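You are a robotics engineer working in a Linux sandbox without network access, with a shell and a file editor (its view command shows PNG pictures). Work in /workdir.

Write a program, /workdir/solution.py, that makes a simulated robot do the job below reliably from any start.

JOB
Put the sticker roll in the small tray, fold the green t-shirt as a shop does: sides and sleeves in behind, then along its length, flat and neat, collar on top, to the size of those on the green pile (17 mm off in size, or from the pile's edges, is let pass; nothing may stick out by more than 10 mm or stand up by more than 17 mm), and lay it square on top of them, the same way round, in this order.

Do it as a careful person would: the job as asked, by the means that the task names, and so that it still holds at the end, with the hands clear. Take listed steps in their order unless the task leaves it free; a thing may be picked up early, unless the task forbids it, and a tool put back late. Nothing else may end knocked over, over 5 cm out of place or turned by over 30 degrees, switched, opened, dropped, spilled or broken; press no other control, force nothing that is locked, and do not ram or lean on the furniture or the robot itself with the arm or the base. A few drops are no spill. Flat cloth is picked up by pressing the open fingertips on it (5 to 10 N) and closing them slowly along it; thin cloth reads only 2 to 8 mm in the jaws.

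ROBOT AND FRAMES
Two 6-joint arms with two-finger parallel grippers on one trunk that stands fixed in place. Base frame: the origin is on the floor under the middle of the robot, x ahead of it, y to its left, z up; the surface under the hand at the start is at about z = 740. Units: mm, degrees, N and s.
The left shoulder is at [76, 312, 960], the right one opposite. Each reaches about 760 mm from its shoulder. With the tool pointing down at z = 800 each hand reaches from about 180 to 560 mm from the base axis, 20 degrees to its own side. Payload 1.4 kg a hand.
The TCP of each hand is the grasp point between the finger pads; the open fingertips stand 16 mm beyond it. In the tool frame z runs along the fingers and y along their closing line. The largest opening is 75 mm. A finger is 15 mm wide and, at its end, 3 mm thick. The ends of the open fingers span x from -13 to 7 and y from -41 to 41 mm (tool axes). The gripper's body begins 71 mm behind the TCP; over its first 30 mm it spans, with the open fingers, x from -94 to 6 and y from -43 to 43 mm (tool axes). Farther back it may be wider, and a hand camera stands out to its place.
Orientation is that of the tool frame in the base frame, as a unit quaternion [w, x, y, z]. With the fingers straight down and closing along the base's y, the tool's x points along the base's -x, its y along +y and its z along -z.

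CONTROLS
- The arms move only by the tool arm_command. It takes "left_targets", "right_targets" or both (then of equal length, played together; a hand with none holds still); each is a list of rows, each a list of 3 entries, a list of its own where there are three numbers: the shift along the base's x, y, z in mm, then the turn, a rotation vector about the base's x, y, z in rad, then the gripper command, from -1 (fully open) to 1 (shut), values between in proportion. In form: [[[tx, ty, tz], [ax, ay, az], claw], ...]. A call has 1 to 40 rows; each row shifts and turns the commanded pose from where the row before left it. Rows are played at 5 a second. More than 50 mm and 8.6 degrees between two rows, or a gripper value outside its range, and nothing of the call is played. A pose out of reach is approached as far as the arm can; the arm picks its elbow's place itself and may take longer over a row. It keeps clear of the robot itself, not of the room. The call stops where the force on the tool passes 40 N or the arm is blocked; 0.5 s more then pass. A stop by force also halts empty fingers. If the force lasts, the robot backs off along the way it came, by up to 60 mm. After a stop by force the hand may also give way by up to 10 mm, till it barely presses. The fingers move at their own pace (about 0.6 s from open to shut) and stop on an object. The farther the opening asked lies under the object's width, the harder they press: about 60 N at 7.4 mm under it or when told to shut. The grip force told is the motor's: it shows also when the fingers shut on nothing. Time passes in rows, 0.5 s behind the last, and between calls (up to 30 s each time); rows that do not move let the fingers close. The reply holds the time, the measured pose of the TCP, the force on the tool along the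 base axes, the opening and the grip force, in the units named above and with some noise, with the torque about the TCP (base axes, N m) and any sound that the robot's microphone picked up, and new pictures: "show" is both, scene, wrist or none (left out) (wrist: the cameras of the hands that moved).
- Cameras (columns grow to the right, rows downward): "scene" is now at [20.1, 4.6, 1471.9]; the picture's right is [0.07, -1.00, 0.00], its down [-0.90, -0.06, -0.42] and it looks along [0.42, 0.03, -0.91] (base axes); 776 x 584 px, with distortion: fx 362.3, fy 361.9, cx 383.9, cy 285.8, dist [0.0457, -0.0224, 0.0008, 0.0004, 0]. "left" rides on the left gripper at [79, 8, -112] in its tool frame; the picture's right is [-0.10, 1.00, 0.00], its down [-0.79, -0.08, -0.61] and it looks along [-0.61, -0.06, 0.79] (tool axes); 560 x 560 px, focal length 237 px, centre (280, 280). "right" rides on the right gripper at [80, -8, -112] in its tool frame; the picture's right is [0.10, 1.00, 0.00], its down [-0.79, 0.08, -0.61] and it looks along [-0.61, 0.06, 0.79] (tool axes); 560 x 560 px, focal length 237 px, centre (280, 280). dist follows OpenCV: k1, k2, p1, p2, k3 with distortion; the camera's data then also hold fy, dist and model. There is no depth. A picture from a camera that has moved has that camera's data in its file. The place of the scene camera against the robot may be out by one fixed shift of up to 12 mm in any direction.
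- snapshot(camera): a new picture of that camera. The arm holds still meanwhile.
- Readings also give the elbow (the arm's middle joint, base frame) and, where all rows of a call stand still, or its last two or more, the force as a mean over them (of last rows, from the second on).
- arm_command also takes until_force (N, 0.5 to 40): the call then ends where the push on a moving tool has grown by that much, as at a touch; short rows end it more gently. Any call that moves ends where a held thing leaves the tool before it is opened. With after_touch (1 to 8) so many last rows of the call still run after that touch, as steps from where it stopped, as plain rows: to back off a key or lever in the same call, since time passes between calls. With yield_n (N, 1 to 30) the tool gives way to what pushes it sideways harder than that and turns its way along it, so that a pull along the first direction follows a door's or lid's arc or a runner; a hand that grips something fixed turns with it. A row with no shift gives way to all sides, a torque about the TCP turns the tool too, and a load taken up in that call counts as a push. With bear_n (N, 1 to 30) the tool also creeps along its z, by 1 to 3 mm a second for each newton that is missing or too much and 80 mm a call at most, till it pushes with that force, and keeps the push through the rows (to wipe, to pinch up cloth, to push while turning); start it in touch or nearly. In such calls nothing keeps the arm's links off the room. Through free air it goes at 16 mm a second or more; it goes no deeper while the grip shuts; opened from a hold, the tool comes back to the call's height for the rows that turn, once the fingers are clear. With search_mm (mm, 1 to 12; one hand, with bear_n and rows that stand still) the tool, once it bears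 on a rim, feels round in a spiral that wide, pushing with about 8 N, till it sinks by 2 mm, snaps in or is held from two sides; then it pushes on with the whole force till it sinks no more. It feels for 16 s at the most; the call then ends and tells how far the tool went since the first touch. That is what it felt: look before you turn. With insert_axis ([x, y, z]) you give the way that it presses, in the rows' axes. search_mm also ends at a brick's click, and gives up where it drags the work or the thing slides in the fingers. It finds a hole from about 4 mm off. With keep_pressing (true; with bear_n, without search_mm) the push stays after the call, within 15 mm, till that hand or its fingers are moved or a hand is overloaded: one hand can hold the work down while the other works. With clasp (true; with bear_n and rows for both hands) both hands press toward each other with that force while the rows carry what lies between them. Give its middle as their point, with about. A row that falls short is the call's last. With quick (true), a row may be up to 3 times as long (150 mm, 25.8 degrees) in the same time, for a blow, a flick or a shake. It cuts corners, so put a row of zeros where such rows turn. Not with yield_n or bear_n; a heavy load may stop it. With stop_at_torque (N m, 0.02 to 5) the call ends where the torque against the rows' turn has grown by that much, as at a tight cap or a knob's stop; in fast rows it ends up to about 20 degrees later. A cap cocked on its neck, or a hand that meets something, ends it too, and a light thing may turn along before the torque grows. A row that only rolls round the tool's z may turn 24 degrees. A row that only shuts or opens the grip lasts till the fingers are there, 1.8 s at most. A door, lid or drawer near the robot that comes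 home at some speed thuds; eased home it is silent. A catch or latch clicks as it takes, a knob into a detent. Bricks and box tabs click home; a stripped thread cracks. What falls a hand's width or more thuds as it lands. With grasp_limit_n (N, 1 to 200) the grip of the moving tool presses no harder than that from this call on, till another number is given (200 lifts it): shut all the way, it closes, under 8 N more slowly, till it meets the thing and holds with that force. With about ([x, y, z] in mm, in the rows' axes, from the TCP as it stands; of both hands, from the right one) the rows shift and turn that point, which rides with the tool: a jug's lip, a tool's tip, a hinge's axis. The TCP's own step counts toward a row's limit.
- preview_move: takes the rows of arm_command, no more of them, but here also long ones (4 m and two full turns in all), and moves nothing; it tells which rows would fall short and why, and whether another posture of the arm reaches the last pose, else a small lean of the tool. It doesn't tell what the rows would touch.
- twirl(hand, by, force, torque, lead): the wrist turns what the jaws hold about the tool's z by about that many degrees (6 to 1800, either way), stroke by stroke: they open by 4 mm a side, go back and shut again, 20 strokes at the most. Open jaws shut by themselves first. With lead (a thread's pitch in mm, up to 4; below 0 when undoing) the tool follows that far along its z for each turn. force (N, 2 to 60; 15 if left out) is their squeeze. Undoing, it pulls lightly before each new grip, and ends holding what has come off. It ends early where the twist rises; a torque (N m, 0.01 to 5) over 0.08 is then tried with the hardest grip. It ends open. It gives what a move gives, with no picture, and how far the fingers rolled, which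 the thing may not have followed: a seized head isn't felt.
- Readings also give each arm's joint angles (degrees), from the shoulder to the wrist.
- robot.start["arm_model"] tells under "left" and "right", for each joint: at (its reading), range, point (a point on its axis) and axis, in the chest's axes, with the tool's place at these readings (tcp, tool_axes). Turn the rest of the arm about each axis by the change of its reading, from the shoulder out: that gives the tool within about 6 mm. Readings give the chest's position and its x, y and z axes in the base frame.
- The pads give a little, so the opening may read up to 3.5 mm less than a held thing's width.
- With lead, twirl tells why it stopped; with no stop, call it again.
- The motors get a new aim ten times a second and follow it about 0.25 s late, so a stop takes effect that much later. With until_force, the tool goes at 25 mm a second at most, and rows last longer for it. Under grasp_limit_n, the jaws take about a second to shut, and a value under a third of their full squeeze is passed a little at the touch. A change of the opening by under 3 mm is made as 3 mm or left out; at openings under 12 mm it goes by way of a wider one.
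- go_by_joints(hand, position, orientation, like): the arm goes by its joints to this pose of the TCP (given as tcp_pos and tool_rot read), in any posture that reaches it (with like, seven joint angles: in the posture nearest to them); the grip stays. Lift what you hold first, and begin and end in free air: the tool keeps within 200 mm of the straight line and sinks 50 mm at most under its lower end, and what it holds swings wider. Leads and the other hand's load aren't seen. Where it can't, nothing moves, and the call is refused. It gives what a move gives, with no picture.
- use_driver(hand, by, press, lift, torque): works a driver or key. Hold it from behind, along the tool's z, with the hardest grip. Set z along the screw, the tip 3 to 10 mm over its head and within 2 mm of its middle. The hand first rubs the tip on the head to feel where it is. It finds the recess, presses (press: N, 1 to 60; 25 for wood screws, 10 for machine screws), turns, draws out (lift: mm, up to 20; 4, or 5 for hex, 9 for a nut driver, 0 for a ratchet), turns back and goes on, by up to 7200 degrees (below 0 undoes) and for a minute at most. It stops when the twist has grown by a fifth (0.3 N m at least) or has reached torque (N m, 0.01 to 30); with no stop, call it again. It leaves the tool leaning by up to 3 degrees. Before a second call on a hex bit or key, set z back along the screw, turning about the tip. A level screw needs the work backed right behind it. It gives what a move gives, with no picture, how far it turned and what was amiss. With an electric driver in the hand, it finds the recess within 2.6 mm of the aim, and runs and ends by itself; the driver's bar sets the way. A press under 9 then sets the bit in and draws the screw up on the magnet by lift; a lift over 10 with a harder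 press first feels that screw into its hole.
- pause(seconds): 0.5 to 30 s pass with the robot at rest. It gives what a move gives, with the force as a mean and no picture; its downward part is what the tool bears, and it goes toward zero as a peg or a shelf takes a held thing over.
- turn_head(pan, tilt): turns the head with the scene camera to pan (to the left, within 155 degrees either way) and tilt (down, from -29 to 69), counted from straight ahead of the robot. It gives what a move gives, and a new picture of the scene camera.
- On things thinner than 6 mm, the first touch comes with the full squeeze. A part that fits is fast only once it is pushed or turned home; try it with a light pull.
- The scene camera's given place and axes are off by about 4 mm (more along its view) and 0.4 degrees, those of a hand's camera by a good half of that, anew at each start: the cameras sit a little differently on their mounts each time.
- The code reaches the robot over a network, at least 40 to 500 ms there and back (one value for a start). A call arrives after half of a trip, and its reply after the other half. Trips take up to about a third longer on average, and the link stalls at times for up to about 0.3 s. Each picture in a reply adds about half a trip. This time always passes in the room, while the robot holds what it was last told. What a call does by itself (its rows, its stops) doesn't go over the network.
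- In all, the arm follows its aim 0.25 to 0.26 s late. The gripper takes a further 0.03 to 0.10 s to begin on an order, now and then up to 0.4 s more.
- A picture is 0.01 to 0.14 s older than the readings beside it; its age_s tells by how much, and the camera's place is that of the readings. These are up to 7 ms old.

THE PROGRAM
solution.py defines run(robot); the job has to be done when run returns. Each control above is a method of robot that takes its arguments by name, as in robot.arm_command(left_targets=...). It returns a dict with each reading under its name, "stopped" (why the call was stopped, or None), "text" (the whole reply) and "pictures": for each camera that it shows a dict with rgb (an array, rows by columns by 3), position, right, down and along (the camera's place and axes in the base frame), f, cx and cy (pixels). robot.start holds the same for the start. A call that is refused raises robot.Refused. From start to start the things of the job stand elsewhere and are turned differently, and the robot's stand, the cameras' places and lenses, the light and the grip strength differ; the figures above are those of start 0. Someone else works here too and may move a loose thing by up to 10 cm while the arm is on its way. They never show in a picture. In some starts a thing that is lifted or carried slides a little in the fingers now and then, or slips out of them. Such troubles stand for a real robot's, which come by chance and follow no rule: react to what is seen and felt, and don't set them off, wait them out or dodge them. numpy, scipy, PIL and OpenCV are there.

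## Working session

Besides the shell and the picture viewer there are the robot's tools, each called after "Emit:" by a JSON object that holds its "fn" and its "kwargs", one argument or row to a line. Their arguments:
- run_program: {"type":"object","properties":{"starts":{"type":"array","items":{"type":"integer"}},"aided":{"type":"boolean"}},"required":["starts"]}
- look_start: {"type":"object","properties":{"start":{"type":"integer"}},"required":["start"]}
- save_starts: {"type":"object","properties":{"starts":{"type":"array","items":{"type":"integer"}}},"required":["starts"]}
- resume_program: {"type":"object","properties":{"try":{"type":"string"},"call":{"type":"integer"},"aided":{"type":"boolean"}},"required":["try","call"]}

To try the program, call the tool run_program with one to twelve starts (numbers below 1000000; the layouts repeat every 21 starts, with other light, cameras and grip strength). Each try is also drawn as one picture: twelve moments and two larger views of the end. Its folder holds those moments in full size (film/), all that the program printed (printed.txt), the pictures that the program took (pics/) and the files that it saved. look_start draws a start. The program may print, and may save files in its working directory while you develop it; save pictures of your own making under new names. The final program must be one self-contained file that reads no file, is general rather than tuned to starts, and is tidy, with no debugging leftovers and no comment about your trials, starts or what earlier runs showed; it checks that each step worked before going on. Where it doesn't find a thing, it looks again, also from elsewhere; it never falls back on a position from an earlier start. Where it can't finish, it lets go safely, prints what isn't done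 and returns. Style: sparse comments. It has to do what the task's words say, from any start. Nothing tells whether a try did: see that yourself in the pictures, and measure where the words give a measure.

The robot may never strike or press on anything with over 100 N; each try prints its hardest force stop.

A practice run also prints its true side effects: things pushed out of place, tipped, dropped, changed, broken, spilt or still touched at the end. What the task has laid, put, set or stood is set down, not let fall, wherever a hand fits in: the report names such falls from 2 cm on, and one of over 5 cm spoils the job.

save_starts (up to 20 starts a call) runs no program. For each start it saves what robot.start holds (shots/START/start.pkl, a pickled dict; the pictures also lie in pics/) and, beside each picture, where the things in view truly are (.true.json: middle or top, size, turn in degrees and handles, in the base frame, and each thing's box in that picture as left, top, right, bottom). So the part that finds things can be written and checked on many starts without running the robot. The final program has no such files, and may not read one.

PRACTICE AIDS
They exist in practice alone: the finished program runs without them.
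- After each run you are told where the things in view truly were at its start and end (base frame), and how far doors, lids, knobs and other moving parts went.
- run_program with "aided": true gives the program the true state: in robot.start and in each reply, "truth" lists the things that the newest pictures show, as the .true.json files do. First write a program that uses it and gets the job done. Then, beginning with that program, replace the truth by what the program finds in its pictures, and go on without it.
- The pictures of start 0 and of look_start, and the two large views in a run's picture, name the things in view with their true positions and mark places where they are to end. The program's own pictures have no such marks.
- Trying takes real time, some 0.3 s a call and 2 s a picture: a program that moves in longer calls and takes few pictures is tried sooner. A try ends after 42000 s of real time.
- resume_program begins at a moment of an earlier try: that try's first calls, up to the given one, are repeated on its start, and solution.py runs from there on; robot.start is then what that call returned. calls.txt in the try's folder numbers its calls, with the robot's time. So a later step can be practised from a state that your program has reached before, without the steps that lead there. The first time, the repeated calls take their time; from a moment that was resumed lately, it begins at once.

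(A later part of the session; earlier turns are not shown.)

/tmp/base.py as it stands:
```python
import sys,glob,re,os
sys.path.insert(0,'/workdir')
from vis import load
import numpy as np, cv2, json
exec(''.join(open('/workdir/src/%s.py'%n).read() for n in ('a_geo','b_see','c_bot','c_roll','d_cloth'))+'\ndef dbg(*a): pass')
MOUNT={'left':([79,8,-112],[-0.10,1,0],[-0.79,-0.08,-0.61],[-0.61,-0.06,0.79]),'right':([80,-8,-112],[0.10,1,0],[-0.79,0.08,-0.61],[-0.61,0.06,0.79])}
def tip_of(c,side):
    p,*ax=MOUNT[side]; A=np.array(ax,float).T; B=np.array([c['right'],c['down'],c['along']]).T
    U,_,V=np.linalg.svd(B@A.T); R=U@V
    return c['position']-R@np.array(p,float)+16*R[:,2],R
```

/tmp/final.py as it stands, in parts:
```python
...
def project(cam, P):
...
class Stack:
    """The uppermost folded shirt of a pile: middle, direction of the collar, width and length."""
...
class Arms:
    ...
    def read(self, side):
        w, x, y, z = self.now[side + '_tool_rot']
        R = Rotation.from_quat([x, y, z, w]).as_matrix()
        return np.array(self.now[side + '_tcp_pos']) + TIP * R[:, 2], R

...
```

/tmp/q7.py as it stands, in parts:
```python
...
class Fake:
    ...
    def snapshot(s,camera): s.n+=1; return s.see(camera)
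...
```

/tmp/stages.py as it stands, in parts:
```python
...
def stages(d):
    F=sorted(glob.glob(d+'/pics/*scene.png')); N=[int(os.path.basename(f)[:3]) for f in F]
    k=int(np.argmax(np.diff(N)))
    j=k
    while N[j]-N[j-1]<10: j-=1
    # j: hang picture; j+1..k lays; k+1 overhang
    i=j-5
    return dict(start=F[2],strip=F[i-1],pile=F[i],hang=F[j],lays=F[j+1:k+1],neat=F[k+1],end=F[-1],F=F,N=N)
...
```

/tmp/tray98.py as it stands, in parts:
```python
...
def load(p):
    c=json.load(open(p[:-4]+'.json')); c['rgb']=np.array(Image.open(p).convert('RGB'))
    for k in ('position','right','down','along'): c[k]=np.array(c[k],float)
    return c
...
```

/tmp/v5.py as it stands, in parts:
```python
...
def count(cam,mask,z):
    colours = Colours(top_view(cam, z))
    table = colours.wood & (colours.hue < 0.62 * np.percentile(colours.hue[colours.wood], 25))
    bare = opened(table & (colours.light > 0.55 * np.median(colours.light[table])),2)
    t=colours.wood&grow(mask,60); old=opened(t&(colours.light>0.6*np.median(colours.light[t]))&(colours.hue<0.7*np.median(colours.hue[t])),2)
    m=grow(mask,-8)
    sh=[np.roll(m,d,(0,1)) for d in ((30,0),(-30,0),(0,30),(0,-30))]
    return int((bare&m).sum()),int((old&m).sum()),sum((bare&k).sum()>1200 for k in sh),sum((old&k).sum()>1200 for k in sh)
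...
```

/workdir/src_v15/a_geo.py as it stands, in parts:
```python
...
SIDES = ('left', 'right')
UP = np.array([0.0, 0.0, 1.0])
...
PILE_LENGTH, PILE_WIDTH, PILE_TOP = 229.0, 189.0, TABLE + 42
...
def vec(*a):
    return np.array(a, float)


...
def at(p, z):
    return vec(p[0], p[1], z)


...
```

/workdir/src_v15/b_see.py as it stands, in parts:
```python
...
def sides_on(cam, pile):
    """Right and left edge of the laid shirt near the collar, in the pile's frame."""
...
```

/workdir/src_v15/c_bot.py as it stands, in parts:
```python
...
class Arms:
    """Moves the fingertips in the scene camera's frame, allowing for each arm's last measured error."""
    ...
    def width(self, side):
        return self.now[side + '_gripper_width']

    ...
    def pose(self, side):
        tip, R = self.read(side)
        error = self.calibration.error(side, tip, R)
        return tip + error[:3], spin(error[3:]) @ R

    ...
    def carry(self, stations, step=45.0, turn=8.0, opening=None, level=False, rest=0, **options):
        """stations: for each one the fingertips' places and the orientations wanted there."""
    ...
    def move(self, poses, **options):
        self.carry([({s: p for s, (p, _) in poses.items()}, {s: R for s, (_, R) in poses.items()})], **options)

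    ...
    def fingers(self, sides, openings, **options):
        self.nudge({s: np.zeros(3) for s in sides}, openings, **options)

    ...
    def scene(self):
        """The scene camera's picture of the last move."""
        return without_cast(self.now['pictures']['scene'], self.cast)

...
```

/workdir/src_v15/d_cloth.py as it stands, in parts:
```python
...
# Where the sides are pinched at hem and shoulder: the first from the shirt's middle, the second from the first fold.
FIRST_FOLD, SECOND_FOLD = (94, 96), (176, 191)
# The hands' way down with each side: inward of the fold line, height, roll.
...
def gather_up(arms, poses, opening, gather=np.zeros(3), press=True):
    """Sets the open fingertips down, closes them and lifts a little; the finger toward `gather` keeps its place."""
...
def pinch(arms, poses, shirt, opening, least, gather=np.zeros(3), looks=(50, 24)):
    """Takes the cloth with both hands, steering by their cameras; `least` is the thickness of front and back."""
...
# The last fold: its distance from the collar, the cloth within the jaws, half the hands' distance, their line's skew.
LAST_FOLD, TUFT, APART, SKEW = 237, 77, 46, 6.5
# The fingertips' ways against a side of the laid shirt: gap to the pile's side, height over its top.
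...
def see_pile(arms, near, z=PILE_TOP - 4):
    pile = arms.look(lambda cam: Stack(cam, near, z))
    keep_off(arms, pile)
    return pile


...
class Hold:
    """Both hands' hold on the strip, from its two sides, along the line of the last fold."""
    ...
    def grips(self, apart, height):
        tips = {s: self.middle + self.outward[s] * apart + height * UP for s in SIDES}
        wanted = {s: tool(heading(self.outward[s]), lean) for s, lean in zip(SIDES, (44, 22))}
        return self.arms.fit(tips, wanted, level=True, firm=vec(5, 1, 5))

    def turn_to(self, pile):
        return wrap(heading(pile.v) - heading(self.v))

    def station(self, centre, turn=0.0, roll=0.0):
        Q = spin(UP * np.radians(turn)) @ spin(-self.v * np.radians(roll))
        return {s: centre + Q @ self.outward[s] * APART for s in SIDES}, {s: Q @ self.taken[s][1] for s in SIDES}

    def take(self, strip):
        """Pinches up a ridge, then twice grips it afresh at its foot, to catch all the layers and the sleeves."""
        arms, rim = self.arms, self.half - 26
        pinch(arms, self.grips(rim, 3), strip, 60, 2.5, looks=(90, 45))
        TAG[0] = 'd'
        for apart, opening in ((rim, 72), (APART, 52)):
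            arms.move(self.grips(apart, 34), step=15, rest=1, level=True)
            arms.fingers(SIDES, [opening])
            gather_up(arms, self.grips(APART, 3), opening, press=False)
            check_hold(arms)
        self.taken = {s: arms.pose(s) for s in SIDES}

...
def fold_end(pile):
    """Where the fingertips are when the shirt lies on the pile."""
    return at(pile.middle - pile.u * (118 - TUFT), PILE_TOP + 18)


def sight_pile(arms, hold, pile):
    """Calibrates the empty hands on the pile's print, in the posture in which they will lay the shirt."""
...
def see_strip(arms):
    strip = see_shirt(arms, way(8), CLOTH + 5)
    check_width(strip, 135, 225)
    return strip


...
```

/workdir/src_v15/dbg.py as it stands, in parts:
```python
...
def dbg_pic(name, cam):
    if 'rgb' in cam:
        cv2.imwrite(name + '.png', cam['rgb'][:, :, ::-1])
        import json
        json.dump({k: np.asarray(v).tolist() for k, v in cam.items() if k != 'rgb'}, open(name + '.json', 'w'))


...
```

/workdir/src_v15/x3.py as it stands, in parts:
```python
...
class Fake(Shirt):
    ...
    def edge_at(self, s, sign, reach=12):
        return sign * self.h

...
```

```bash
cd /workdir && ls . src; cat build.py 2>/dev/null || cat build.sh; cat final.py; grep -n "RESUME\|resume" -r src/*.py *.py *.sh 2>/dev/null | head; tail -40 runs/051_start109/solution.py; cat runs/051_start109/printed.txt | head -30
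```

```text
.:
__pycache__
cal.pkl
cal.py
cal.txt
coll.pkl
crop.py
downs.pkl
e1.py
e2.py
e3.py
ed.py
ev.py
ev2.py
fake.py
final.py
hang.py
hc.py
layouts.pkl
lib.py
mk.sh
mont.py
off.py
om.py
pics
pk.py
prev_s.pkl
reg.pkl
runs
rv.sh
shots
sm.sh
solution.py
src
src_v1
src_v10
src_v11
src_v12
src_v13
src_v14
src_v15
src_v2
src_v3
src_v4
src_v5
src_v6
src_v7
src_v8
src_v9
st.py
start0
sum.py
t1.py
t10.py
t11.py
t12.py
t13.py
t14.py
t15.py
t16.py
t17.py
t18.py
t19.py
t2.py
t20.py
t21.py
t22.py
t23.py
t24.py
t25.py
t26.py
t27.py
t28.py
t29.py
t3.py
t30.py
t31.py
t32.py
t33.py
t34.py
t35.py
t36.py
t37.py
t38.py
t39.py
t4.py
t40.py
t41.py
t42.py
t43.py
t44.py
t45.py
t46.py
t47.py
t48.py
t49.py
t5.py
t50.py
t51.py
t52.py
t53.py
t54.py
t55.py
t56.py
t57.py
t6.py
t7.py
t8.py
t9.py
v5.sh
views.sh
vis.py
wc.py

src:
a_geo.py
b_see.py
c_bot.py
c_roll.py
d_cloth.py
dbg.py
e_run.py
x1.py
x2.py
x3.py
x4.py
x5.py
x6.py
x7.py
x8.py
x9.py
import re,py_compile,sys
out=sys.argv[1] if len(sys.argv)>1 else '/workdir/solution.py'
s=''.join(open('/workdir/src/%s.py'%n).read() for n in ('a_geo','b_see','c_bot','c_roll','d_cloth','e_run'))
s=''.join(l for l in s.splitlines(True) if not re.match(r'\s*(dbg|TAG\[)',l))
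s=re.sub(r'    best = (poses\(least.*)\n    return best\n',r'    return \1\n',s)
assert 'dbg' not in s and 'TAG' not in s
open(out,'w').write(s); py_compile.compile(out,doraise=True); print(len(s.splitlines()),'lines, longest',max(map(len,s.splitlines())))

def run(robot):
    dbg_setup(robot)
    arms = Arms(robot)
    to_do = ['putting the roll in the tray', 'folding the sides in', 'folding the shirt onto the pile', 'smoothing it',
             'leaving the pile in its place', 'the last check']
    try:
        scene = stow_roll(arms)
        to_do.pop(0)
        shirt = persist(fold_first_side, arms)
        persist(fold_second_side, arms)
        to_do.pop(0)
        near, pushed = persist(fetch_pile, arms, scene.pile.middle)
        pile = persist(fold_onto_pile, arms, near, shirt)
        to_do.pop(0)
        off = neaten(arms, pile)
        to_do.pop(0)
        persist(push_back, arms, pile.middle, pile.middle - pushed)
        dbg_end(arms, 'h')
        to_do.pop(0)
        check_roll(arms, scene.tray)
        if off <= TOLERANCE:
            print('Done.')
        else:
            print(f'Not done in full: the shirt lies on the pile, but seems {off:.0f} mm off its size or edges.')
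    except Exception as e:
        print(f'Stopped: {e}. Not done: {", ".join(to_do)}.')
        try:
            arms.set_down()
        except (Failed, robot.Refused) as trouble:
            print(f'Could not draw the hands back: {trouble}.')


ROWS = [[[1.118748357839834, 1.67704959366469, 26.364026743827054], [0.008733930487937485, -0.00963760911933912, -3.911346450485845e-05], 1.0], [[1.118748357839834, 1.67704959366469, 26.364026743827054], [0.008733930487937485, -0.00963760911933912, -3.911346450485845e-05], 1.0], [[8.445132309087041, -23.000089611380606, -2.5250848676496815], [0.0029879732991989734, 0.005636006940892643, -0.04198239958048608], 1.0], [[8.445132309087041, -23.000089611380606, -2.5250848676496815], [0.0029879732991989734, 0.005636006940892643, -0.04198239958048608], 1.0], [[8.198808552303891, -20.83286144313649, -0.011676044831778754], [0.0009549040799161152, 0.0006740143822232018, -0.04377432379229045], 1.0], [[8.198808552303891, -20.83286144313649, -0.011676044831778754], [0.0009549040799161152, 0.0006740143822232018, -0.04377432379229045], 1.0], [[8.379510397933633, -20.87845455559695, 0.0015893315366986016], [0.00012523029915435376, 4.856596990538304e-05, -0.0457989185830924], 1.0], [[8.379510397933633, -20.87845455559695, 0.0015893315366986016], [0.00012523029915435376, 4.856596990538304e-05, -0.0457989185830924], 1.0], [[9.69567968421989, -20.38350831597454, 12.423645680199751], [0.0006809222442614385, -0.00202286649055674, -0.04703304780460343], 1.0], [[9.69567968421989, -20.38350831597454, 12.423645680199751], [0.0006809222442614385, -0.00202286649055674, -0.04703304780460343], 1.0], [[9.560487701922682, -25.183902844544495, -5.028138933609673], [-0.0035101587626539905, 0.010199693551992349, -0.05581321369241255], 1.0], [[9.560487701922682,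 -25.183902844544495, -5.028138933609673], [-0.0035101587626539905, 0.010199693551992349, -0.05581321369241255], 1.0], [[11.08606699998321, -24.741834990830043, -0.04703634068463103], [-0.0006912242073247234, -0.0002251329812653477, -0.05912298103561884], 1.0], [[11.08606699998321, -24.741834990830043, -0.04703634068463103], [-0.0006912242073247234, -0.0002251329812653477, -0.05912298103561884], 1.0], [[11.187147832552245, -25.099560431262724, -0.07236190652731977], [-0.0027664817081482092, -0.00033938388900767467, -0.051732452365579974], 1.0], [[11.187147832552245, -25.099560431262724, -0.07236190652731977], [-0.0027664817081482092, -0.00033938388900767467, -0.051732452365579974], 1.0], [[11.121581169225614, -24.975479405448993, -5.116946164308404], [-0.0017520391402848683, -0.0005876576702464778, -0.04788379066974654], 1.0], [[11.121581169225614, -24.975479405448993, -5.116946164308404], [-0.0017520391402848683, -0.0005876576702464778, -0.04788379066974654], 1.0], [[0, 0, 0], [0, 0, 0], 1.0]]


def run(robot):
    for part in ROWS[:4], ROWS[4:8], ROWS[8:12], ROWS[12:]:
        r = robot.arm_command(right_targets=part, show='both')
        print(r['right_tcp_pos'], r['right_contact_force'], [(t['centre'], t.get('tilt'), t.get('foot_top_z'), t.get('top_z')) for t in r['truth'] if t['name'] in ('sticker roll', 'green t-shirt')])
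[456.8, -1.7, 793.1] [0.7, 0.4, -1.0] [([457.0, 7.0, 790.0], 0, [776.0, 805.0], None), ([445.0, 41.0, 744.0], None, None, 771.0)]
[490.3, -85.0, 794.8] [2.7, 0.8, -1.3] [([492.0, -78.0, 793.0], 0, [778.0, 807.0], None), ([445.0, 41.0, 744.0], None, None, 772.0)]
[531.5, -175.9, 820.4] [-2.7, -1.2, 0.3] [([535.0, -172.0, 819.0], 1, [805.0, 834.0], None), ([445.0, 41.0, 744.0], None, None, 772.0)]
[598.5, -324.7, 810.7] [-5.9, 0.8, -0.5] [([604.0, -318.0, 807.0], 1, [793.0, 821.0], None), ([445.0, 41.0, 744.0], None, None, 772.0)]cat: build.sh: No such file or directory
```

```bash
cd /workdir && sed -n 640,850p solution.py
```

```text
    """Moves the fingertips in the scene camera's frame, allowing for each arm's last measured error."""

    def __init__(self, robot):
        self.robot = robot
        self.now = robot.start
        self.grip = {s: 1.0 if self.now[s + '_gripper_force'] > 20 else claw(self.width(s)) for s in SIDES}
        self.calibration = Calibration()
        self.blocks = {}
        self.gaze = None
        self.cast = np.ones(3)
        self.aim = {s: self.read(s) for s in SIDES}
        self.lag = {s: np.zeros(6) for s in SIDES}

    def width(self, side):
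        return self.now[side + '_gripper_width']

    def read(self, side):
        w, x, y, z = self.now[side + '_tool_rot']
        R = Rotation.from_quat([x, y, z, w]).as_matrix()
        return np.array(self.now[side + '_tcp_pos']) + TIP * R[:, 2], R

    def pose(self, side):
        tip, R = self.read(side)
        error = self.calibration.error(side, tip, R)
        return tip + error[:3], spin(error[3:]) @ R

    def view(self, side):
        """The hand camera's newest picture, the fingertips' place as read, and the error about that place."""
        tip, R = self.read(side)
        return self.now['pictures'].get(side) or self.picture(side), tip, self.calibration.error(side, tip, R, True)

    def camera(self, side):
        return moved(*self.view(side))

    def fit(self, tips, wanted, before=None, **options):
        errors = {s: self.calibration.error(s, tips[s], (before or wanted)[s]) for s in tips}
        return fit_hands(tips, wanted, errors, self.blocks.values(), before, **options)

    def ground(self, p, margin):
        """Height of the tallest thing within this margin of the place."""
        tops = [top[2] for top, u, length, width in self.blocks.values()
                if abs((p - top) @ u) < length / 2 + margin and abs((p - top) @ np.cross(UP, u)) < width / 2 + margin]
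        return max(tops, default=TABLE)

    def play(self, rows, **options):
        """Plays the rows and tells how many of them were completed."""
        count = len(next(iter(rows.values())))
        show = options.pop('show', None)
        for i in range(0, count, 40):
            extra = {'show': show} if show and i + 40 >= count else {}
            self.now = self.robot.arm_command(**{s + '_targets': r[i:i + 40] for s, r in rows.items()}, **options, **extra)
            cut = self.now['stopped'] or ''.join(re.findall(r'out of reach.*', self.now['text']))
            for s, part in rows.items():
                for shift, turn, self.grip[s] in part[i:i + 40]:
                    tip, R = self.aim[s]
                    self.aim[s] = tip + shift + TIP * (spin(turn) @ R - R)[:, 2], spin(turn) @ R
                    self.lag[s] = trailing(s, self.lag[s], (tip, R), self.aim[s])[0]
                if cut:
                    self.lag[s] = np.zeros(6)
                    self.recall(s)
            if cut:
                return i + int((re.findall(r'row (\d+)', cut) or [1])[0]) - 1
        return count

    def recall(self, side):
        """Reckons the commanded pose from the reading, where the robot has changed it by itself."""
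        seen = self.read(side)
        self.aim[side] = as_read(*seen, -joint_motions(side, *seen) @ self.lag[side])

    def rows(self, route, step, turn, opening):
        """Rows through the poses of the route, and the number of rows up to each pose."""
        state, lag, reached, ends = dict(self.aim), dict(self.lag), {s: self.read(s) for s in SIDES}, []
        rows = {s: [] for s in route[0]}
        for poses in route:
            legs = {}
            for s, pose in poses.items():
                goal = as_read(*pose, self.calibration.error(s, *pose))
                lag[s], lead = trailing(s, lag[s], reached[s], goal, 4)
                (tip0, R0), (tip, R) = state[s], as_read(*goal, -lead)
                state[s], reached[s] = (tip, R), goal
                legs[s] = tip - TIP * R[:, 2] - tip0 + TIP * R0[:, 2], turn_between(R, R0)
            n = int(max(max(np.linalg.norm(d) / step, np.degrees(np.linalg.norm(r)) / turn) for d, r in legs.values())) + 1
            for s, (d, r) in legs.items():
                rows[s] += [[(d / n).tolist(), (r / n).tolist(), self.grip[s] if opening is None else claw(opening)]] * n
            ends.append(len(rows[s]))
        return rows, ends

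    def carry(self, stations, step=45.0, turn=8.0, opening=None, level=False, rest=0, **options):
        """stations: for each one the fingertips' places and the orientations wanted there."""
        for spare in (8, 13, 19, 26):
            before, route = {s: self.pose(s)[1] for s in stations[0][0]}, []
            for tips, wanted in stations:
                poses = self.fit(tips, wanted, before, level=level, spare=spare)
                before = {s: R for s, (_, R) in poses.items()}
                route.append(poses)
            rows, ends = self.rows(route, step, turn, opening)
            preview = self.robot.preview_move(**{s + '_targets': r[:40] for s, r in rows.items()})['text']
            if spare < 26 and 'fall short' in preview:
                continue
            rows = {s: r + [[[0, 0, 0], [0, 0, 0], r[-1][2]]] * rest for s, r in rows.items()}
            done = self.play(rows, **options)
            if done >= ends[-1]:
                return
            if 'force' in (self.now['stopped'] or ''):
                raise Failed('a hand met something on its way')
            stations = [station for station, end in zip(stations, ends) if end > done]
        raise Failed('a place is out of reach')

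    def move(self, poses, **options):
        self.carry([({s: p for s, (p, _) in poses.items()}, {s: R for s, (_, R) in poses.items()})], **options)

    def trace(self, side, tips, R, **options):
        self.carry([({side: tip}, {side: R}) for tip in tips], **options)

    def travel(self, poses, **options):
        """Through free air, the wrists turning the way that their joints allow."""
        legs = {}
        for s, (tip, R) in poses.items():
            tip0, R0 = self.pose(s)
            legs[s] = tip0, tip, *(turn_between(homeward(s, p).T @ Q, np.eye(3)) for p, Q in ((tip0, R0), (tip, R)))
        n = int(max(max(np.linalg.norm(b - a) / 88, np.degrees(np.linalg.norm(q - p)) / 22)
                    for a, b, p, q in legs.values())) + 1
        stations = []
        for f in np.arange(1, n + 1) / n:
            tips = {s: a + (b - a) * f for s, (a, b, _, _) in legs.items()}
            stations.append((tips, {s: homeward(s, tips[s]) @ spin(p + (q - p) * f) for s, (_, _, p, q) in legs.items()}))
        self.carry(stations, **options)

    def nudge(self, motions, openings, **options):
        """Moves the command of each hand by a shift of its fingertips and a turn, in one row for each opening."""
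        rows = {}
        for s, m in motions.items():
            m = np.r_[m, 0, 0, 0][:6] / len(openings)
            shift = m[:3] - TIP * np.cross(m[3:], self.read(s)[1][:, 2])
            rows[s] = [[shift.tolist(), m[3:].tolist(), claw(mm)] for mm in openings]
        self.play(rows, **options)

    def fingers(self, sides, openings, **options):
        self.nudge({s: np.zeros(3) for s in sides}, openings, **options)

    def picture(self, camera):
        return self.robot.snapshot(camera=camera)['pictures'][camera]

    def scene(self):
        """The scene camera's picture of the last move."""
        return without_cast(self.now['pictures']['scene'], self.cast)

    def locate(self, side, measure):
        """Improves the calibration by what the hand's camera shows."""
        found = measure(*self.view(side))
        if found:
            self.calibration.add(side, *self.read(side), *found)

    def touched(self, side, z):
        """Improves the calibration by the known height of what the fingertips bear on."""
        tip, R = self.read(side)
        for _ in range(3):
            self.calibration.add(side, tip, R, np.eye(6)[2:3], vec(z - tip[2]), False)

    def park(self, sides=SIDES):
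        goal = {s: vec(230, 520 * np.sign(SHOULDER[s][1]), 930) for s in sides}
        sides = [s for s in sides if np.linalg.norm(self.pose(s)[0] - goal[s]) > 40]
        if not sides:
            return
        now = {s: self.pose(s) for s in sides}
        if any(tip[2] < 860 for tip, _ in now.values()):
            self.move({s: (at(tip + 40 * unit(at(SHOULDER[s] - tip, 0)) * (tip[0] > 420), max(tip[2], 880)), R)
                       for s, (tip, R) in now.items()})
        if len(now) == 2 and np.linalg.norm(now['left'][0] - now['right'][0]) < 300:
            self.move({s: (self.pose(s)[0] + way(90) * 90 * np.sign(SHOULDER[s][1]), self.pose(s)[1]) for s in sides})
        self.travel({s: (goal[s], tool(180 + 10 * np.sign(goal[s][1]))) for s in sides})

    def look(self, find):
        """What `find` makes of a picture of the scene camera with the arms aside, from other directions too if need be."""
        self.park()
        for pan, tilt in GAZES:
            if (pan, tilt) != self.gaze:
                self.now, self.gaze = self.robot.turn_head(pan=pan, tilt=tilt), (pan, tilt)
            try:
                cam = self.picture('scene')
                self.cast = colour_cast(cam)
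                return find(without_cast(cam, self.cast))
            except (Failed, ValueError) as e:
                trouble = e
        raise trouble

    def set_down(self):
        """Lowers what the hands hold, lets it go and takes them away."""
        holding = {s: self.pose(s) for s in SIDES if self.grip[s] > 0.9 and self.width(s) > 1}
        try:
            if holding:
                drop = max(0, min(tip[2] - self.ground(tip, 30) - 25 for tip, _ in holding.values()))
                self.move({s: (tip - drop * UP, R) for s, (tip, R) in holding.items()}, step=15)
        except (Failed, self.robot.Refused) as e:
            print(f'Could not lower the hands all the way: {e}.')
        self.fingers(SIDES, [70], grasp_limit_n=200)
        self.park()


# ---------------------------------------------------------------- the roll

ROLL_RADIUS, ROLL_HEIGHT = 26.5, 28.0
TRAY_SIDE, TRAY_RIM, TRAY_FLOOR = 110.0, TABLE + 22, TABLE + 4


def window(near, reach):
    return (GRID, GRID_SHAPE) if near is None else (near[:2] - reach, (2 * reach, 2 * reach))


def yellowness(rgb):
    r, g, b = cv2.split(rgb.astype(np.float32))
```

```bash
cd /workdir && cat mk.sh; cat src/dbg.py; cat src/x9.py | cut -c1-200 | head -30; for d in 058_start181 058_start178 057_start169 058_start179; do echo $d; grep -n "snapshot" runs/$d/calls.txt | tr '\n' ';'; echo; done; head -5 runs/058_start181/calls.txt
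```

```text
#!/bin/bash
cd /workdir/src; cat a_geo.py dbg.py b_see.py c_bot.py c_roll.py d_cloth.py e_run.py "$@" > /workdir/solution.py && python3 -m py_compile /workdir/solution.py

import time as _time, pickle as _pickle
_T0 = _time.time()
_LOG = open('log.txt', 'w')


def dbg(*a):
    print(*a, file=_LOG, flush=True)


def dbg_state(arms, rows, options):
    r = arms.now
    arms.calls = getattr(arms, 'calls', 0) + 1
    dbg(' t%.1f w%.0f n%d' % (r['time_s'], _time.time() - _T0, len(next(iter(rows.values())))), *['%s %s F%s w%.1f' % (s[0].upper(), arms.pose(s)[0].round().astype(int).tolist(), np.round(r.get(s + '_mean force', r[s + '_contact_force'])).astype(int).tolist(), r[s + '_gripper_width']) for s in rows], dbg_lean({s: arms.pose(s) for s in rows}), r['stopped'] or '', [l[:150] for l in r['text'].split('\n') if 'short' in l or 'sound' in l or 'heard' in l] or '')


def dbg_truth(arms, tag):
    for t in arms.now.get('truth', []):
        if t['name'] == 'green t-shirt':
            dbg('TRUTH', tag, 'top', t['top_z'], 'c', t['centre'], 'own', np.array(t['own_corners']).astype(int).tolist(), 'neck', t['neck'], 'corners', np.array(t['corners'])[:, :2].astype(int).tolist())


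def dbg_pic(name, cam):
    if 'rgb' in cam:
        cv2.imwrite(name + '.png', cam['rgb'][:, :, ::-1])
        import json
        json.dump({k: np.asarray(v).tolist() for k, v in cam.items() if k != 'rgb'}, open(name + '.json', 'w'))


LEVEL = [1]


def dbg_no_roll(arms):
    scene = arms.look(Scene)
    keep_off(arms, scene.pile, scene.tray)
    return scene


def dbg_pics(arms, name, cams=('left', 'right', 'scene'), level=1):
    for c in cams if level <= LEVEL[0] else ():
        dbg_pic(name + '_' + c, arms.now['pictures'].get(c) or arms.picture(c))

_LAYOUTS = [[449, 51], [427, -12], [405, 5], [415, 85], [439, 47], [435, 8], [444, 15], [416, 119], [455, 59], [422, -74], [417, 49], [438, -67], [437, 29], [421, 31], [487, -137], [447, 44], [419, 39], [438, 66], [412, 42], [427, 90]]


def dbg_layout(robot):
    for t in robot.start.get('truth', []):
        if t['name'] == 'green t-shirt':
            return int(np.argmin(np.linalg.norm(np.array(_LAYOUTS) - t['centre'][:2], axis=1)))
    return -1



def dbg_strip(arms, sh, tag):
    I = lambda a: np.round(a).astype(int).tolist()
    extra = ''
    for t in arms.robot.snapshot(camera='scene').get('truth', arms.now.get('truth', [])):
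        if t['name'] == 'green t-shirt':
            extra = 'own %s neck %s top %s' % ([I(sh.local(c)) for c in t['own_corners']], I(sh.local(t['neck'])), t['top_z'])
    dbg('STRIP', tag, 'at', I(sh.point(225, 0)[:2]), round(heading(sh.u)), [I([sh.edge_at(s, -1), sh.edge_at(s, 1)]) for s in (30, 120, 210, 300, 380)], 'spot', I(sh.local(sh.spot)), 'len', round(sh.length), extra)


def dbg_end(arms, tag):
    I = lambda a: np.round(a).astype(int).tolist()
    if tag == 'h' and TAG[0] != 'g':
        return
    arms.park()
    TAG[0] = tag
    r = arms.robot.snapshot(camera='scene')
    dbg_pic('end_' + tag, r['pictures']['scene'])
    T = r.get('truth', arms.now.get('truth', []))
    piles = [t for t in T if t['name'].startswith('folded')]
    if not piles:
        return dbg('END no truth')
    p = max(piles, key=lambda t: t['centre'][2])
    h = wrap(p['yaw'] + 90)
    loc = lambda c: I([(at(c, 0) - at(p['centre'], 0)) @ way(h), (at(c, 0) - at(p['centre'], 0)) @ way(h + 90)])
    for t in T:
        if t['name'] == 'green t-shirt':
            dbg('END top', t['top_z'], sorted([loc(c) for c in t['corners']], key=lambda c: (c[0] > 0, c[1])), 'own', [loc(c) for c in t['own_corners']], 'neck', loc(t['neck']), 'centre', loc(t['centre']), tag, 'pile', I(p['centre'][:2]), round(h))


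def dbg_lean(poses):
    return [(s[0], round(heading(R[:, 0])), round(np.degrees(np.arcsin(-R[2, 0]))), round(np.degrees(np.arcsin(R[2, 1])))) for s, (_, R) in poses.items()]


def dbg_fake(shirt, x, y, half):
    import copy
    f = copy.copy(shirt)
    f.origin, f.u, f.v = vec(x, y, 0), way(8), way(98)
    f.half = half
    f.edge_at = lambda s, sign, reach=12: sign * half
    f.top_at = lambda t: 428
    return f

TAG = ['']


def dbg_sides(arms, pile):
    m = pile.middle
    arms.travel({'right': (at(m - 150 * pile.v, 900), tool(heading(-pile.v), 30))}, opening=75)
    arms.move({'right': (at(m - 150 * pile.v, 790), tool(heading(-pile.v), 45))}, show='wrist', rest=1)
    dbg_pics(arms, 'side', ['right'])
    arms.park(['right'])
    arms.travel({'left': (at(m + 170 * pile.v - 60 * pile.u, 900), tool(heading(pile.v) + 20, 30))}, opening=75)
    arms.move({'left': (at(m + 160 * pile.v - 60 * pile.u, 790), tool(heading(pile.v) + 20, 45))}, show='wrist', rest=1)
    dbg_pics(arms, 'side', ['left'])
    arms.park(['left'])


def dbg_off(poses, wanted):
    off = {s[0]: np.degrees(R.T @ turn_between(R, wanted[s])).round().astype(int).tolist() for s, (_, R) in poses.items()}
    if TAG[0] == 'd' and max(max(map(abs, o)) for o in off.values()) > 2:
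        dbg('    off', off, [p.round().astype(int).tolist() for p, _ in poses.values()])


def dbg_packet(arms, pile, tag):
    I = lambda a: np.round(a).astype(int).tolist()
    loc = lambda c: I([(at(c, 0) - at(pile.middle, 0)) @ pile.u, (at(c, 0) - at(pile.middle, 0)) @ pile.v])
    for t in arms.now.get('truth', []):
        if t['name'] == 'green t-shirt':
            dbg('PACK', tag, 'top', t['top_z'], sorted([loc(c) for c in t['corners']], key=lambda c: (c[0] > 0, c[1])), 'own', [loc(c) for c in t['own_corners']], 'neck', loc(t['neck']))


def dbg_roll(arms, tag):
    dbg('RT', tag, [(t['name'][:7], t['centre'], t['tilt']) for t in arms.now.get('truth', []) if t['name'] in ('sticker roll', 'small tray')])


def dbg_flap(arms, origin, inward, sign):
    loc = lambda p: (int((p - origin) @ inward), int(p[2] - TABLE))
    for t in arms.now.get('truth', []):
        if t['name'] == 'green t-shirt':
            o = np.array(t['own_corners'])
            hem, top = SIDES[::-sign]
            dbg('FLAP', TAG[0], 'top', loc(arms.pose(top)[0]), 'sleeve', loc(o[2 if sign < 0 else 3]), 'far', loc(o[3 if sign < 0 else 2]), '| hem', loc(arms.pose(hem)[0]), loc(o[1 if sign < 0 else 0]), 'far', loc(o[0 if sign < 0 else 1]))


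def dbg_only_sides(arms, near, shirt):
    TAG[0] = 'c'
    dbg_strip(arms, see_shirt(arms, way(8), CLOTH + 5), 'strip')
    raise Failed('test')


def dbg_more(arms, pile):
    pass


def dbg_lack(lack, spare, tips):
    if lack > 0:
        dbg('  lack %.1f' % lack, spare, {s: t.round() for s, t in tips.items()})


def run(robot):
    arms = Arms(robot)
    stow_roll(arms)
058_start181
4:4 4.3 s snapshot;28:28 31.4 s snapshot;43:43 51.3 s snapshot;55:55 62.0 s snapshot;56:56 63.1 s snapshot;80:80 100.4 s snapshot;104:104 131.8 s snapshot;105:105 132.5 s snapshot;116:116 147.5 s snapshot;117:117 148.1 s snapshot;118:118 148.8 s snapshot;257:257 338.6 s snapshot;292:292 388.2 s snapshot;293:293 388.9 s snapshot;304:304 405.2 s snapshot;305:305 405.8 s snapshot;
058_start178
4:4 4.4 s snapshot;28:28 31.9 s snapshot;43:43 52.9 s snapshot;55:55 64.9 s snapshot;56:56 66.0 s snapshot;80:80 104.2 s snapshot;104:104 136.3 s snapshot;105:105 137.0 s snapshot;116:116 151.4 s snapshot;117:117 152.1 s snapshot;118:118 152.7 s snapshot;257:257 346.1 s snapshot;292:292 396.8 s snapshot;293:293 397.6 s snapshot;304:304 413.7 s snapshot;305:305 414.3 s snapshot;
057_start169
4:4 3.9 s snapshot;26:26 27.5 s snapshot;50:50 52.7 s snapshot;65:65 72.3 s snapshot;77:77 81.8 s snapshot;78:78 82.9 s snapshot;102:102 117.8 s snapshot;126:126 146.5 s snapshot;127:127 147.0 s snapshot;138:138 161.5 s snapshot;139:139 161.9 s snapshot;140:140 162.4 s snapshot;279:279 345.1 s snapshot;280:280 345.7 s snapshot;291:291 361.2 s snapshot;292:292 361.6 s snapshot;
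058_start179
4:4 4.0 s snapshot;28:28 32.4 s snapshot;43:43 53.9 s snapshot;55:55 65.1 s snapshot;56:56 66.2 s snapshot;80:80 105.3 s snapshot;104:104 137.2 s snapshot;105:105 137.9 s snapshot;116:116 155.0 s snapshot;117:117 155.6 s snapshot;118:118 156.2 s snapshot;257:257 361.6 s snapshot;258:258 362.4 s snapshot;269:269 380.0 s snapshot;270:270 380.7 s snapshot;
1 0.2 s preview_move
2 2.8 s arm_command
3 4.1 s turn_head
4 4.3 s snapshot
5 5.6 s preview_move
```

```bash
cd /workdir && sed -n '/^class Hold/,/^def see_strip/p' src/d_cloth.py | grep -n "dbg\|TAG"; cat > src/x10.py <<'E'


VARIANT = dict(LF=237, last=52, tuft=77, second=72)


def run(robot):
    global LAST_FOLD, TUFT
    LAST_FOLD, TUFT = VARIANT['LF'], VARIANT['tuft']
    I = lambda a: np.round(a).astype(int).tolist()
    arms = Arms(robot)
    arms.gaze = (0, 60)
    strip, pile = see_strip(arms), see_pile(arms, vec(420, -265, 0))
    hold = Hold(arms, strip)

    def tell(tag, origin, u):
        r = robot.snapshot(camera='scene')
        dbg_pic(tag, r['pictures']['scene'])
        loc = lambda c: I([(at(c, 0) - at(origin, 0)) @ u, (at(c, 0) - at(origin, 0)) @ np.cross(UP, u), c[2] - origin[2]])
        for t in r.get('truth', []):
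            if t['name'] == 'green t-shirt':
                print(tag, 'jaws', [arms.width(s) for s in SIDES], 'tips', [loc(arms.pose(s)[0]) for s in SIDES], 'top', t['top_z'], 'own', [loc(c) for c in t['own_corners']], 'neck', loc(t['neck']))

    print(VARIANT, I([strip.edge_at(s, 1) - strip.edge_at(s, -1) for s in (30, 120, 210, 300, 380)]))
    tell('flat', hold.middle, strip.u)
    sight_pile(arms, hold, pile)
    rim = hold.half - 26
    pinch(arms, hold.grips(rim, 3), strip, 60, 2.5, looks=(90, 45))
    tell('g1', hold.middle, strip.u)
    for k, (apart, opening) in enumerate(((rim, VARIANT['second']), (APART, VARIANT['last']))):
        arms.move(hold.grips(apart, 34), step=15, rest=1, level=True)
        arms.fingers(SIDES, [opening])
        gather_up(arms, hold.grips(APART, 3), opening, press=False)
        tell('g%d' % (k + 2), hold.middle, strip.u)
    hold.taken = {s: arms.pose(s) for s in SIDES}
    high = at(hold.middle, PILE_TOP + LAST_FOLD - TUFT + 8)
    arms.carry([hold.station(p) for p in (hold.middle + 60 * UP, hold.middle + 140 * UP, high)], step=24)
    tell('hang', high, strip.u)
    far, turn = at(pile.middle + 124 * pile.u, high[2]), hold.turn_to(pile)
    arms.carry([hold.station(high + (far - high) * f, turn * f, 32 * f) for f in (0.25, 0.5, 0.75, 1)], step=22, turn=6, rest=3)
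    tell('far', far, pile.u)
    touch = far - 24 * UP
    arms.carry([hold.station(touch + (fold_end(pile) - touch) * f, turn, 32 + 13 * f) for f in (0, 0.15, 0.3, 0.5, 0.7, 0.85, 1)], step=20, show='scene')
    print('lay', sides_on(arms.scene(), pile), np.ptp(sides_on(arms.scene(), pile)))
    tell('laid', pile.middle, pile.u)
E
./mk.sh x10.py
```

```text
28:        TAG[0] = 'd'
41:        dbg_packet(arms, pile, 'open')
71:    dbg_truth(arms, 'hang')
72:    dbg_pics(arms, 'd_hang', ['scene'])
75:        dbg('VACATED')
90:        dbg_packet(arms, pile, 'down')
91:        dbg_pics(arms, 'd_down%d' % attempt, ['scene'])
95:        dbg('LAY', round(ahead), round(aside), 'W%d' % round(left - right))
```

Emit:
{"fn": "resume_program", "kwargs": {
  "try": "058_start181",
  "call": 116,
  "aided": true
}}

```text
start 181: the program ran to its end; ended at 213 s after 57 calls; force stops 0; side effects: prize pile was pushed out of place; prize tee is still touched; picture: runs/059_start181/film.png
truly, at the start (base frame, mm): sticker roll middle [349.0, 299.0, 754.0], turned -109.0 degrees; prize dish top [639.0, -322.0, 744.0], turned -177.0 degrees; green t-shirt middle [421.0, 31.0, 742.0], its own corners (two of the hem, then the upper outer ends) [[559.0, 281.0, 742.0], [228.0, 241.0, 742.0], [184.0, -113.0, 743.0], [686.0, -53.0, 743.0]], the middle of its top edge [446.0, -171.0, 742.0], 100% lying open; folded green t-shirt middle [437.0, -323.0, 771.0], turned -86.0 degrees; folded green t-shirt middle [435.0, -319.0, 750.0], turned -89.0 degrees; small tray middle [639.0, -322.0, 751.0], turned -177.0 degrees
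truly, at the end (base frame, mm): sticker roll middle [646.0, -326.0, 758.0], turned -173.0 degrees; prize dish top [639.0, -322.0, 744.0], turned -177.0 degrees; green t-shirt middle [422.0, -245.0, 800.0], its own corners (two of the hem, then the upper outer ends) [[494.0, -209.0, 787.0], [508.0, -290.0, 791.0], [472.0, -207.0, 795.0], [504.0, -252.0, 788.0]], the middle of its top edge [532.0, -229.0, 783.0], 27% lying open; folded green t-shirt middle [426.0, -247.0, 771.0], turned -83.0 degrees; folded green t-shirt middle [428.0, -243.0, 750.0], turned -84.0 degrees; small tray middle [639.0, -322.0, 751.0], turned -177.0 degrees
{'LF': 237, 'last': 52, 'tuft': 77, 'second': 72} [175, 174, 174, 176, 184]
flat jaws [30.0, 75.0] tips [[-137, 542, 188], [-282, -461, 189]] top 762.0 own [[-204, 28, 2], [-196, -25, 1], [140, 66, 1], [148, -40, 5]] neck [221, 19, 2]
g1 jaws [8.0, 7.5] tips [[6, 47, 17], [-14, -59, 14]] top 780.0 own [[-180, 37, 2], [-181, -23, 1], [119, 59, 1], [121, -49, 5]] neck [195, 7, 2]
g2 jaws [6.8, 6.5] tips [[1, 41, 15], [-9, -43, 8]] top 799.0 own [[-159, 35, 2], [-157, -21, 2], [90, 56, 1], [85, -51, 5]] neck [163, 0, 2]
g3 jaws [6.8, 6.8] tips [[3, 46, 11], [-6, -47, 8]] top 816.0 own [[-135, 34, 2], [-133, -23, 1], [73, 54, 1], [64, -51, 5]] neck [141, -4, 2]
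hang jaws [6.8, 6.8] tips [[6, 47, -1], [-6, -46, -2]] top 1017.0 own [[-27, 33, -131], [-26, -46, -124], [-18, 39, -102], [-15, -36, -100]] neck [-1, 7, -158]
far jaws [6.8, 6.8] tips [[-5, 49, -3], [-3, -43, -3]] top 1007.0 own [[-15, 39, -137], [1, -36, -125], [-9, 42, -105], [2, -12, -119]] neck [24, 15, -153]
lay (np.float64(-106.0), np.float64(115.0)) 221.0
laid jaws [6.8, 6.8] tips [[-43, 47, 23], [-45, -44, 20]] top 849.0 own [[70, 39, 9], [74, -43, 13], [49, 43, 17], [75, -5, 10]] neck [106, 14, 5]
```

```bash
cd /workdir && sed -i "s/^VARIANT = .*/VARIANT = dict(LF=229, last=52, tuft=77, second=72)/" src/x10.py && ./mk.sh x10.py
```

```text
(no output)
```

Emit:
{"fn": "resume_program", "kwargs": {
  "try": "058_start181",
  "call": 116,
  "aided": true
}}

```text
start 181: the program ran to its end; ended at 218 s after 57 calls; force stops 0; side effects: prize pile was pushed out of place; prize tee is still touched; picture: runs/060_start181/film.png
truly, at the start (base frame, mm): sticker roll middle [349.0, 299.0, 754.0], turned -109.0 degrees; prize dish top [639.0, -322.0, 744.0], turned -177.0 degrees; green t-shirt middle [421.0, 31.0, 742.0], its own corners (two of the hem, then the upper outer ends) [[559.0, 281.0, 742.0], [228.0, 241.0, 742.0], [184.0, -113.0, 743.0], [686.0, -53.0, 743.0]], the middle of its top edge [446.0, -171.0, 742.0], 100% lying open; folded green t-shirt middle [437.0, -323.0, 771.0], turned -86.0 degrees; folded green t-shirt middle [435.0, -319.0, 750.0], turned -89.0 degrees; small tray middle [639.0, -322.0, 751.0], turned -177.0 degrees
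truly, at the end (base frame, mm): sticker roll middle [646.0, -326.0, 758.0], turned -173.0 degrees; prize dish top [639.0, -322.0, 744.0], turned -177.0 degrees; green t-shirt middle [413.0, -248.0, 802.0], its own corners (two of the hem, then the upper outer ends) [[505.0, -211.0, 789.0], [497.0, -279.0, 798.0], [456.0, -203.0, 791.0], [475.0, -279.0, 804.0]], the middle of its top edge [518.0, -236.0, 785.0], 25% lying open; folded green t-shirt middle [426.0, -247.0, 771.0], turned -83.0 degrees; folded green t-shirt middle [428.0, -243.0, 750.0], turned -84.0 degrees; small tray middle [639.0, -322.0, 751.0], turned -177.0 degrees
{'LF': 229, 'last': 52, 'tuft': 77, 'second': 72} [175, 174, 174, 176, 184]
flat jaws [30.0, 75.0] tips [[-145, 542, 188], [-290, -461, 189]] top 762.0 own [[-212, 28, 2], [-204, -24, 1], [132, 66, 1], [140, -40, 5]] neck [213, 18, 2]
g1 jaws [8.0, 7.8] tips [[8, 52, 19], [-14, -58, 13]] top 787.0 own [[-186, 38, 2], [-186, -21, 1], [108, 59, 1], [110, -48, 5]] neck [184, 8, 2]
g2 jaws [7.5, 7.0] tips [[3, 43, 13], [-12, -44, 6]] top 805.0 own [[-159, 40, 2], [-159, -19, 1], [76, 60, 1], [74, -47, 5]] neck [150, 5, 2]
g3 jaws [6.5, 6.8] tips [[5, 45, 14], [-9, -46, 6]] top 825.0 own [[-137, 40, 2], [-135, -19, 1], [56, 57, 1], [47, -48, 5]] neck [125, -3, 2]
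hang jaws [6.5, 6.8] tips [[3, 47, 0], [-5, -47, -3]] top 1014.0 own [[-27, 37, -129], [-22, -36, -127], [-15, 58, -80], [-11, -35, -80]] neck [8, 11, -140]
far jaws [6.5, 6.5] tips [[-6, 48, -3], [-4, -43, -4]] top 1006.0 own [[-6, 35, -138], [-10, -30, -125], [-4, 54, -88], [1, -31, -83]] neck [15, 12, -138]
lay (np.float64(-107.0), np.float64(107.0)) 214.0
laid jaws [6.5, 6.5] tips [[-44, 47, 22], [-46, -44, 19]] top 855.0 own [[81, 36, 11], [64, -31, 20], [33, 50, 13], [43, -28, 26]] neck [91, 9, 7]
```

```bash
cd /workdir && sed -i "s/^VARIANT = .*/VARIANT = dict(LF=235, last=68, tuft=85, second=72)/" src/x10.py && ./mk.sh x10.py
```

```text
(no output)
```

Emit:
{"fn": "resume_program", "kwargs": {
  "try": "058_start181",
  "call": 116,
  "aided": true
}}

```text
start 181: the program ran to its end; ended at 217 s after 57 calls; force stops 0; side effects: prize pile was pushed out of place; prize tee is still touched; picture: runs/061_start181/film.png
truly, at the start (base frame, mm): sticker roll middle [349.0, 299.0, 754.0], turned -109.0 degrees; prize dish top [639.0, -322.0, 744.0], turned -177.0 degrees; green t-shirt middle [421.0, 31.0, 742.0], its own corners (two of the hem, then the upper outer ends) [[559.0, 281.0, 742.0], [228.0, 241.0, 742.0], [184.0, -113.0, 743.0], [686.0, -53.0, 743.0]], the middle of its top edge [446.0, -171.0, 742.0], 100% lying open; folded green t-shirt middle [437.0, -323.0, 771.0], turned -86.0 degrees; folded green t-shirt middle [435.0, -319.0, 750.0], turned -89.0 degrees; small tray middle [639.0, -322.0, 751.0], turned -177.0 degrees
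truly, at the end (base frame, mm): sticker roll middle [646.0, -326.0, 758.0], turned -173.0 degrees; prize dish top [639.0, -322.0, 744.0], turned -177.0 degrees; green t-shirt middle [416.0, -250.0, 804.0], its own corners (two of the hem, then the upper outer ends) [[495.0, -196.0, 787.0], [498.0, -275.0, 791.0], [472.0, -212.0, 791.0], [476.0, -294.0, 801.0]], the middle of its top edge [526.0, -240.0, 783.0], 25% lying open; folded green t-shirt middle [426.0, -247.0, 771.0], turned -83.0 degrees; folded green t-shirt middle [428.0, -243.0, 750.0], turned -84.0 degrees; small tray middle [639.0, -322.0, 751.0], turned -177.0 degrees
{'LF': 235, 'last': 68, 'tuft': 85, 'second': 72} [175, 174, 174, 176, 184]
flat jaws [30.0, 75.0] tips [[-139, 542, 188], [-284, -461, 189]] top 762.0 own [[-206, 28, 2], [-198, -25, 1], [138, 66, 1], [146, -40, 5]] neck [219, 18, 2]
g1 jaws [6.5, 6.8] tips [[4, 55, 11], [-13, -62, 12]] top 775.0 own [[-179, 35, 2], [-176, -19, 1], [114, 51, 1], [110, -56, 5]] neck [187, -5, 2]
g2 jaws [6.8, 7.2] tips [[1, 42, 13], [-10, -44, 7]] top 805.0 own [[-153, 37, 2], [-148, -20, 1], [83, 50, 1], [78, -54, 5]] neck [154, -5, 2]
g3 jaws [7.5, 7.0] tips [[1, 46, 12], [-8, -46, 9]] top 823.0 own [[-121, 37, 2], [-116, -19, 1], [60, 51, 1], [53, -52, 5]] neck [126, -2, 2]
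hang jaws [7.5, 7.0] tips [[3, 50, -4], [-7, -47, -7]] top 1008.0 own [[-29, 50, -120], [-19, -31, -116], [-16, 41, -94], [-3, -46, -83]] neck [22, 2, -143]
far jaws [7.5, 7.0] tips [[-8, 53, -3], [-7, -42, -6]] top 1005.0 own [[-9, 51, -125], [3, -24, -113], [-4, 41, -96], [14, -41, -76]] neck [40, 7, -133]
lay (np.float64(-112.0), np.float64(96.0)) 208.0
laid jaws [7.5, 7.0] tips [[-37, 50, 23], [-40, -44, 18]] top 857.0 own [[73, 52, 9], [66, -27, 13], [48, 39, 13], [42, -43, 23]] neck [98, 4, 5]
```

```bash
cd /workdir && python3 final.py && cmp solution.py /tmp/solution_v15.py && echo clean_v15; ls runs | tail -5; cat > /tmp/v181.py <<'E'
__name__='x'
exec(open('/tmp/stages.py').read())
pile=Stack(load(stages('/workdir/runs/058_start181')['pile']),vec(410,-270,0))
ims=[]
for r in ('059','060','061'):
    f=glob.glob('/workdir/runs/%s_start181/**/laid.png'%r,recursive=True)[0]
    s,t=np.mgrid[150:-150:-.5,150:-150:-.5]; cam=load(f)
    uv=project(cam,at(pile.middle,794)+s[...,None]*pile.u+t[...,None]*pile.v)
    v=np.ascontiguousarray(cv2.remap(np.ascontiguousarray(cam['rgb']),uv[...,0],uv[...,1],cv2.INTER_CUBIC)[...,::-1])
    cv2.rectangle(v,(110,70),(490,530),(0,0,255),1); ims.append(v)
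cv2.imwrite('/tmp/a.png',np.hstack(ims))
E
python3 /tmp/v181.py
```

```text
1430 lines, longest 130
clean_v15
058_start185
058_start186
059_start181
060_start181
061_start181
```

View /tmp/a.png

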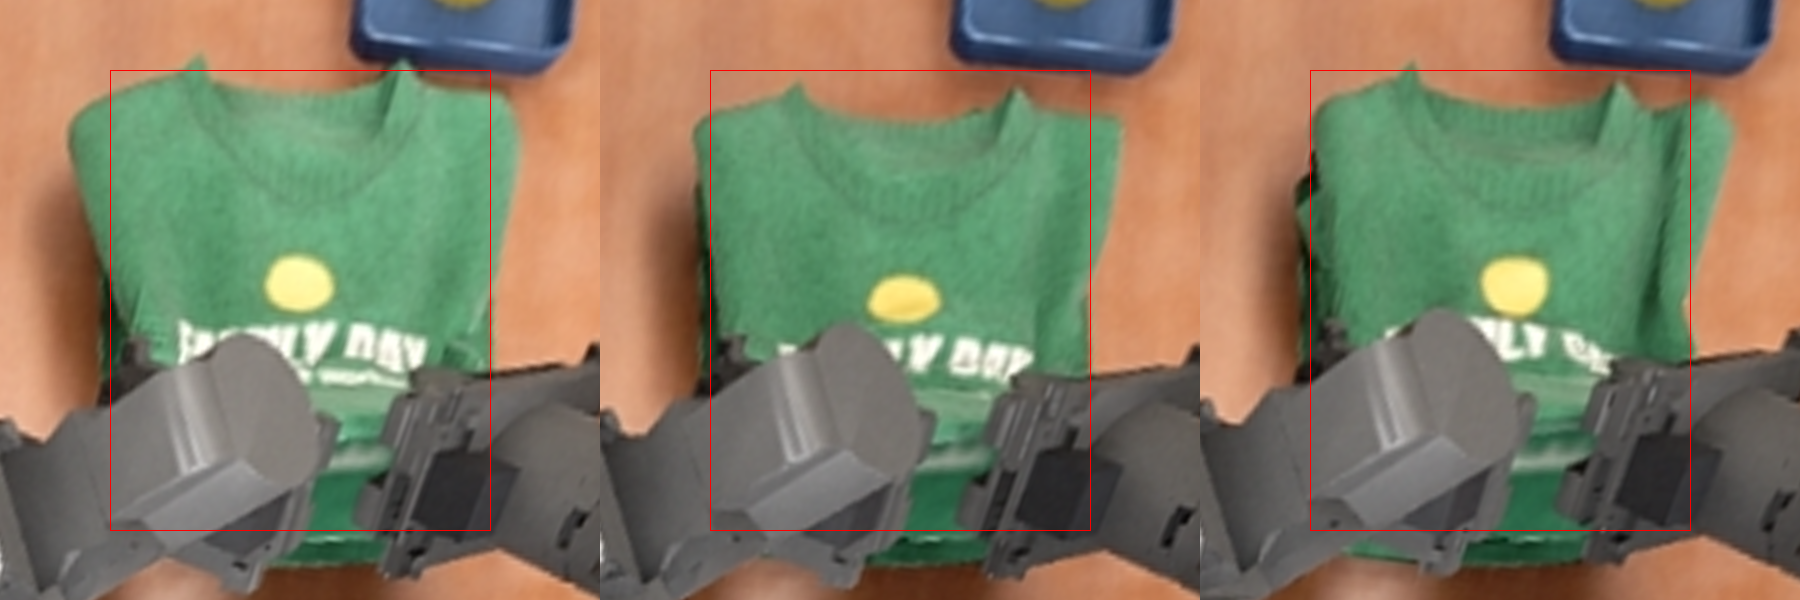

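```bash
cd /workdir && python3 - <<'E'
import glob
pairs=[("FIRST_FOLD, SECOND_FOLD = (94, 96), (176, 191)","FIRST_FOLD, SECOND_FOLD = (95, 95), (178, 189)"),
("LAST_FOLD, TUFT, APART, SKEW = 237, 77, 46, 6.5","LAST_FOLD, TUFT, APART, SKEW = 236, 81, 46, 6.5"),
("((rim, 72), (APART, 52))","((rim, 72), (APART, 60))"),
("(118 - TUFT)","(117 - TUFT)")]
f='src/d_cloth.py'; s=open(f).read()
for a,b in pairs:
    assert s.count(a)==1 or s.count(b)==1,a
    s=s.replace(a,b)
open(f,'w').write(s)
E
python3 final.py && cp solution.py /tmp/solution_v16.py && mkdir -p src_v16 && cp src/*.py src_v16/ && diff /tmp/solution_v15.py solution.py
```

```text
1430 lines, longest 130
1016c1016
< FIRST_FOLD, SECOND_FOLD = (94, 96), (176, 191)
---
> FIRST_FOLD, SECOND_FOLD = (95, 95), (178, 189)
1148c1148
< LAST_FOLD, TUFT, APART, SKEW = 237, 77, 46, 6.5
---
> LAST_FOLD, TUFT, APART, SKEW = 236, 81, 46, 6.5
1217c1217
<         for apart, opening in ((rim, 72), (APART, 52)):
---
>         for apart, opening in ((rim, 72), (APART, 60)):
1236c1236
<     return at(pile.middle - pile.u * (118 - TUFT), PILE_TOP + 18)
---
>     return at(pile.middle - pile.u * (117 - TUFT), PILE_TOP + 18)
```

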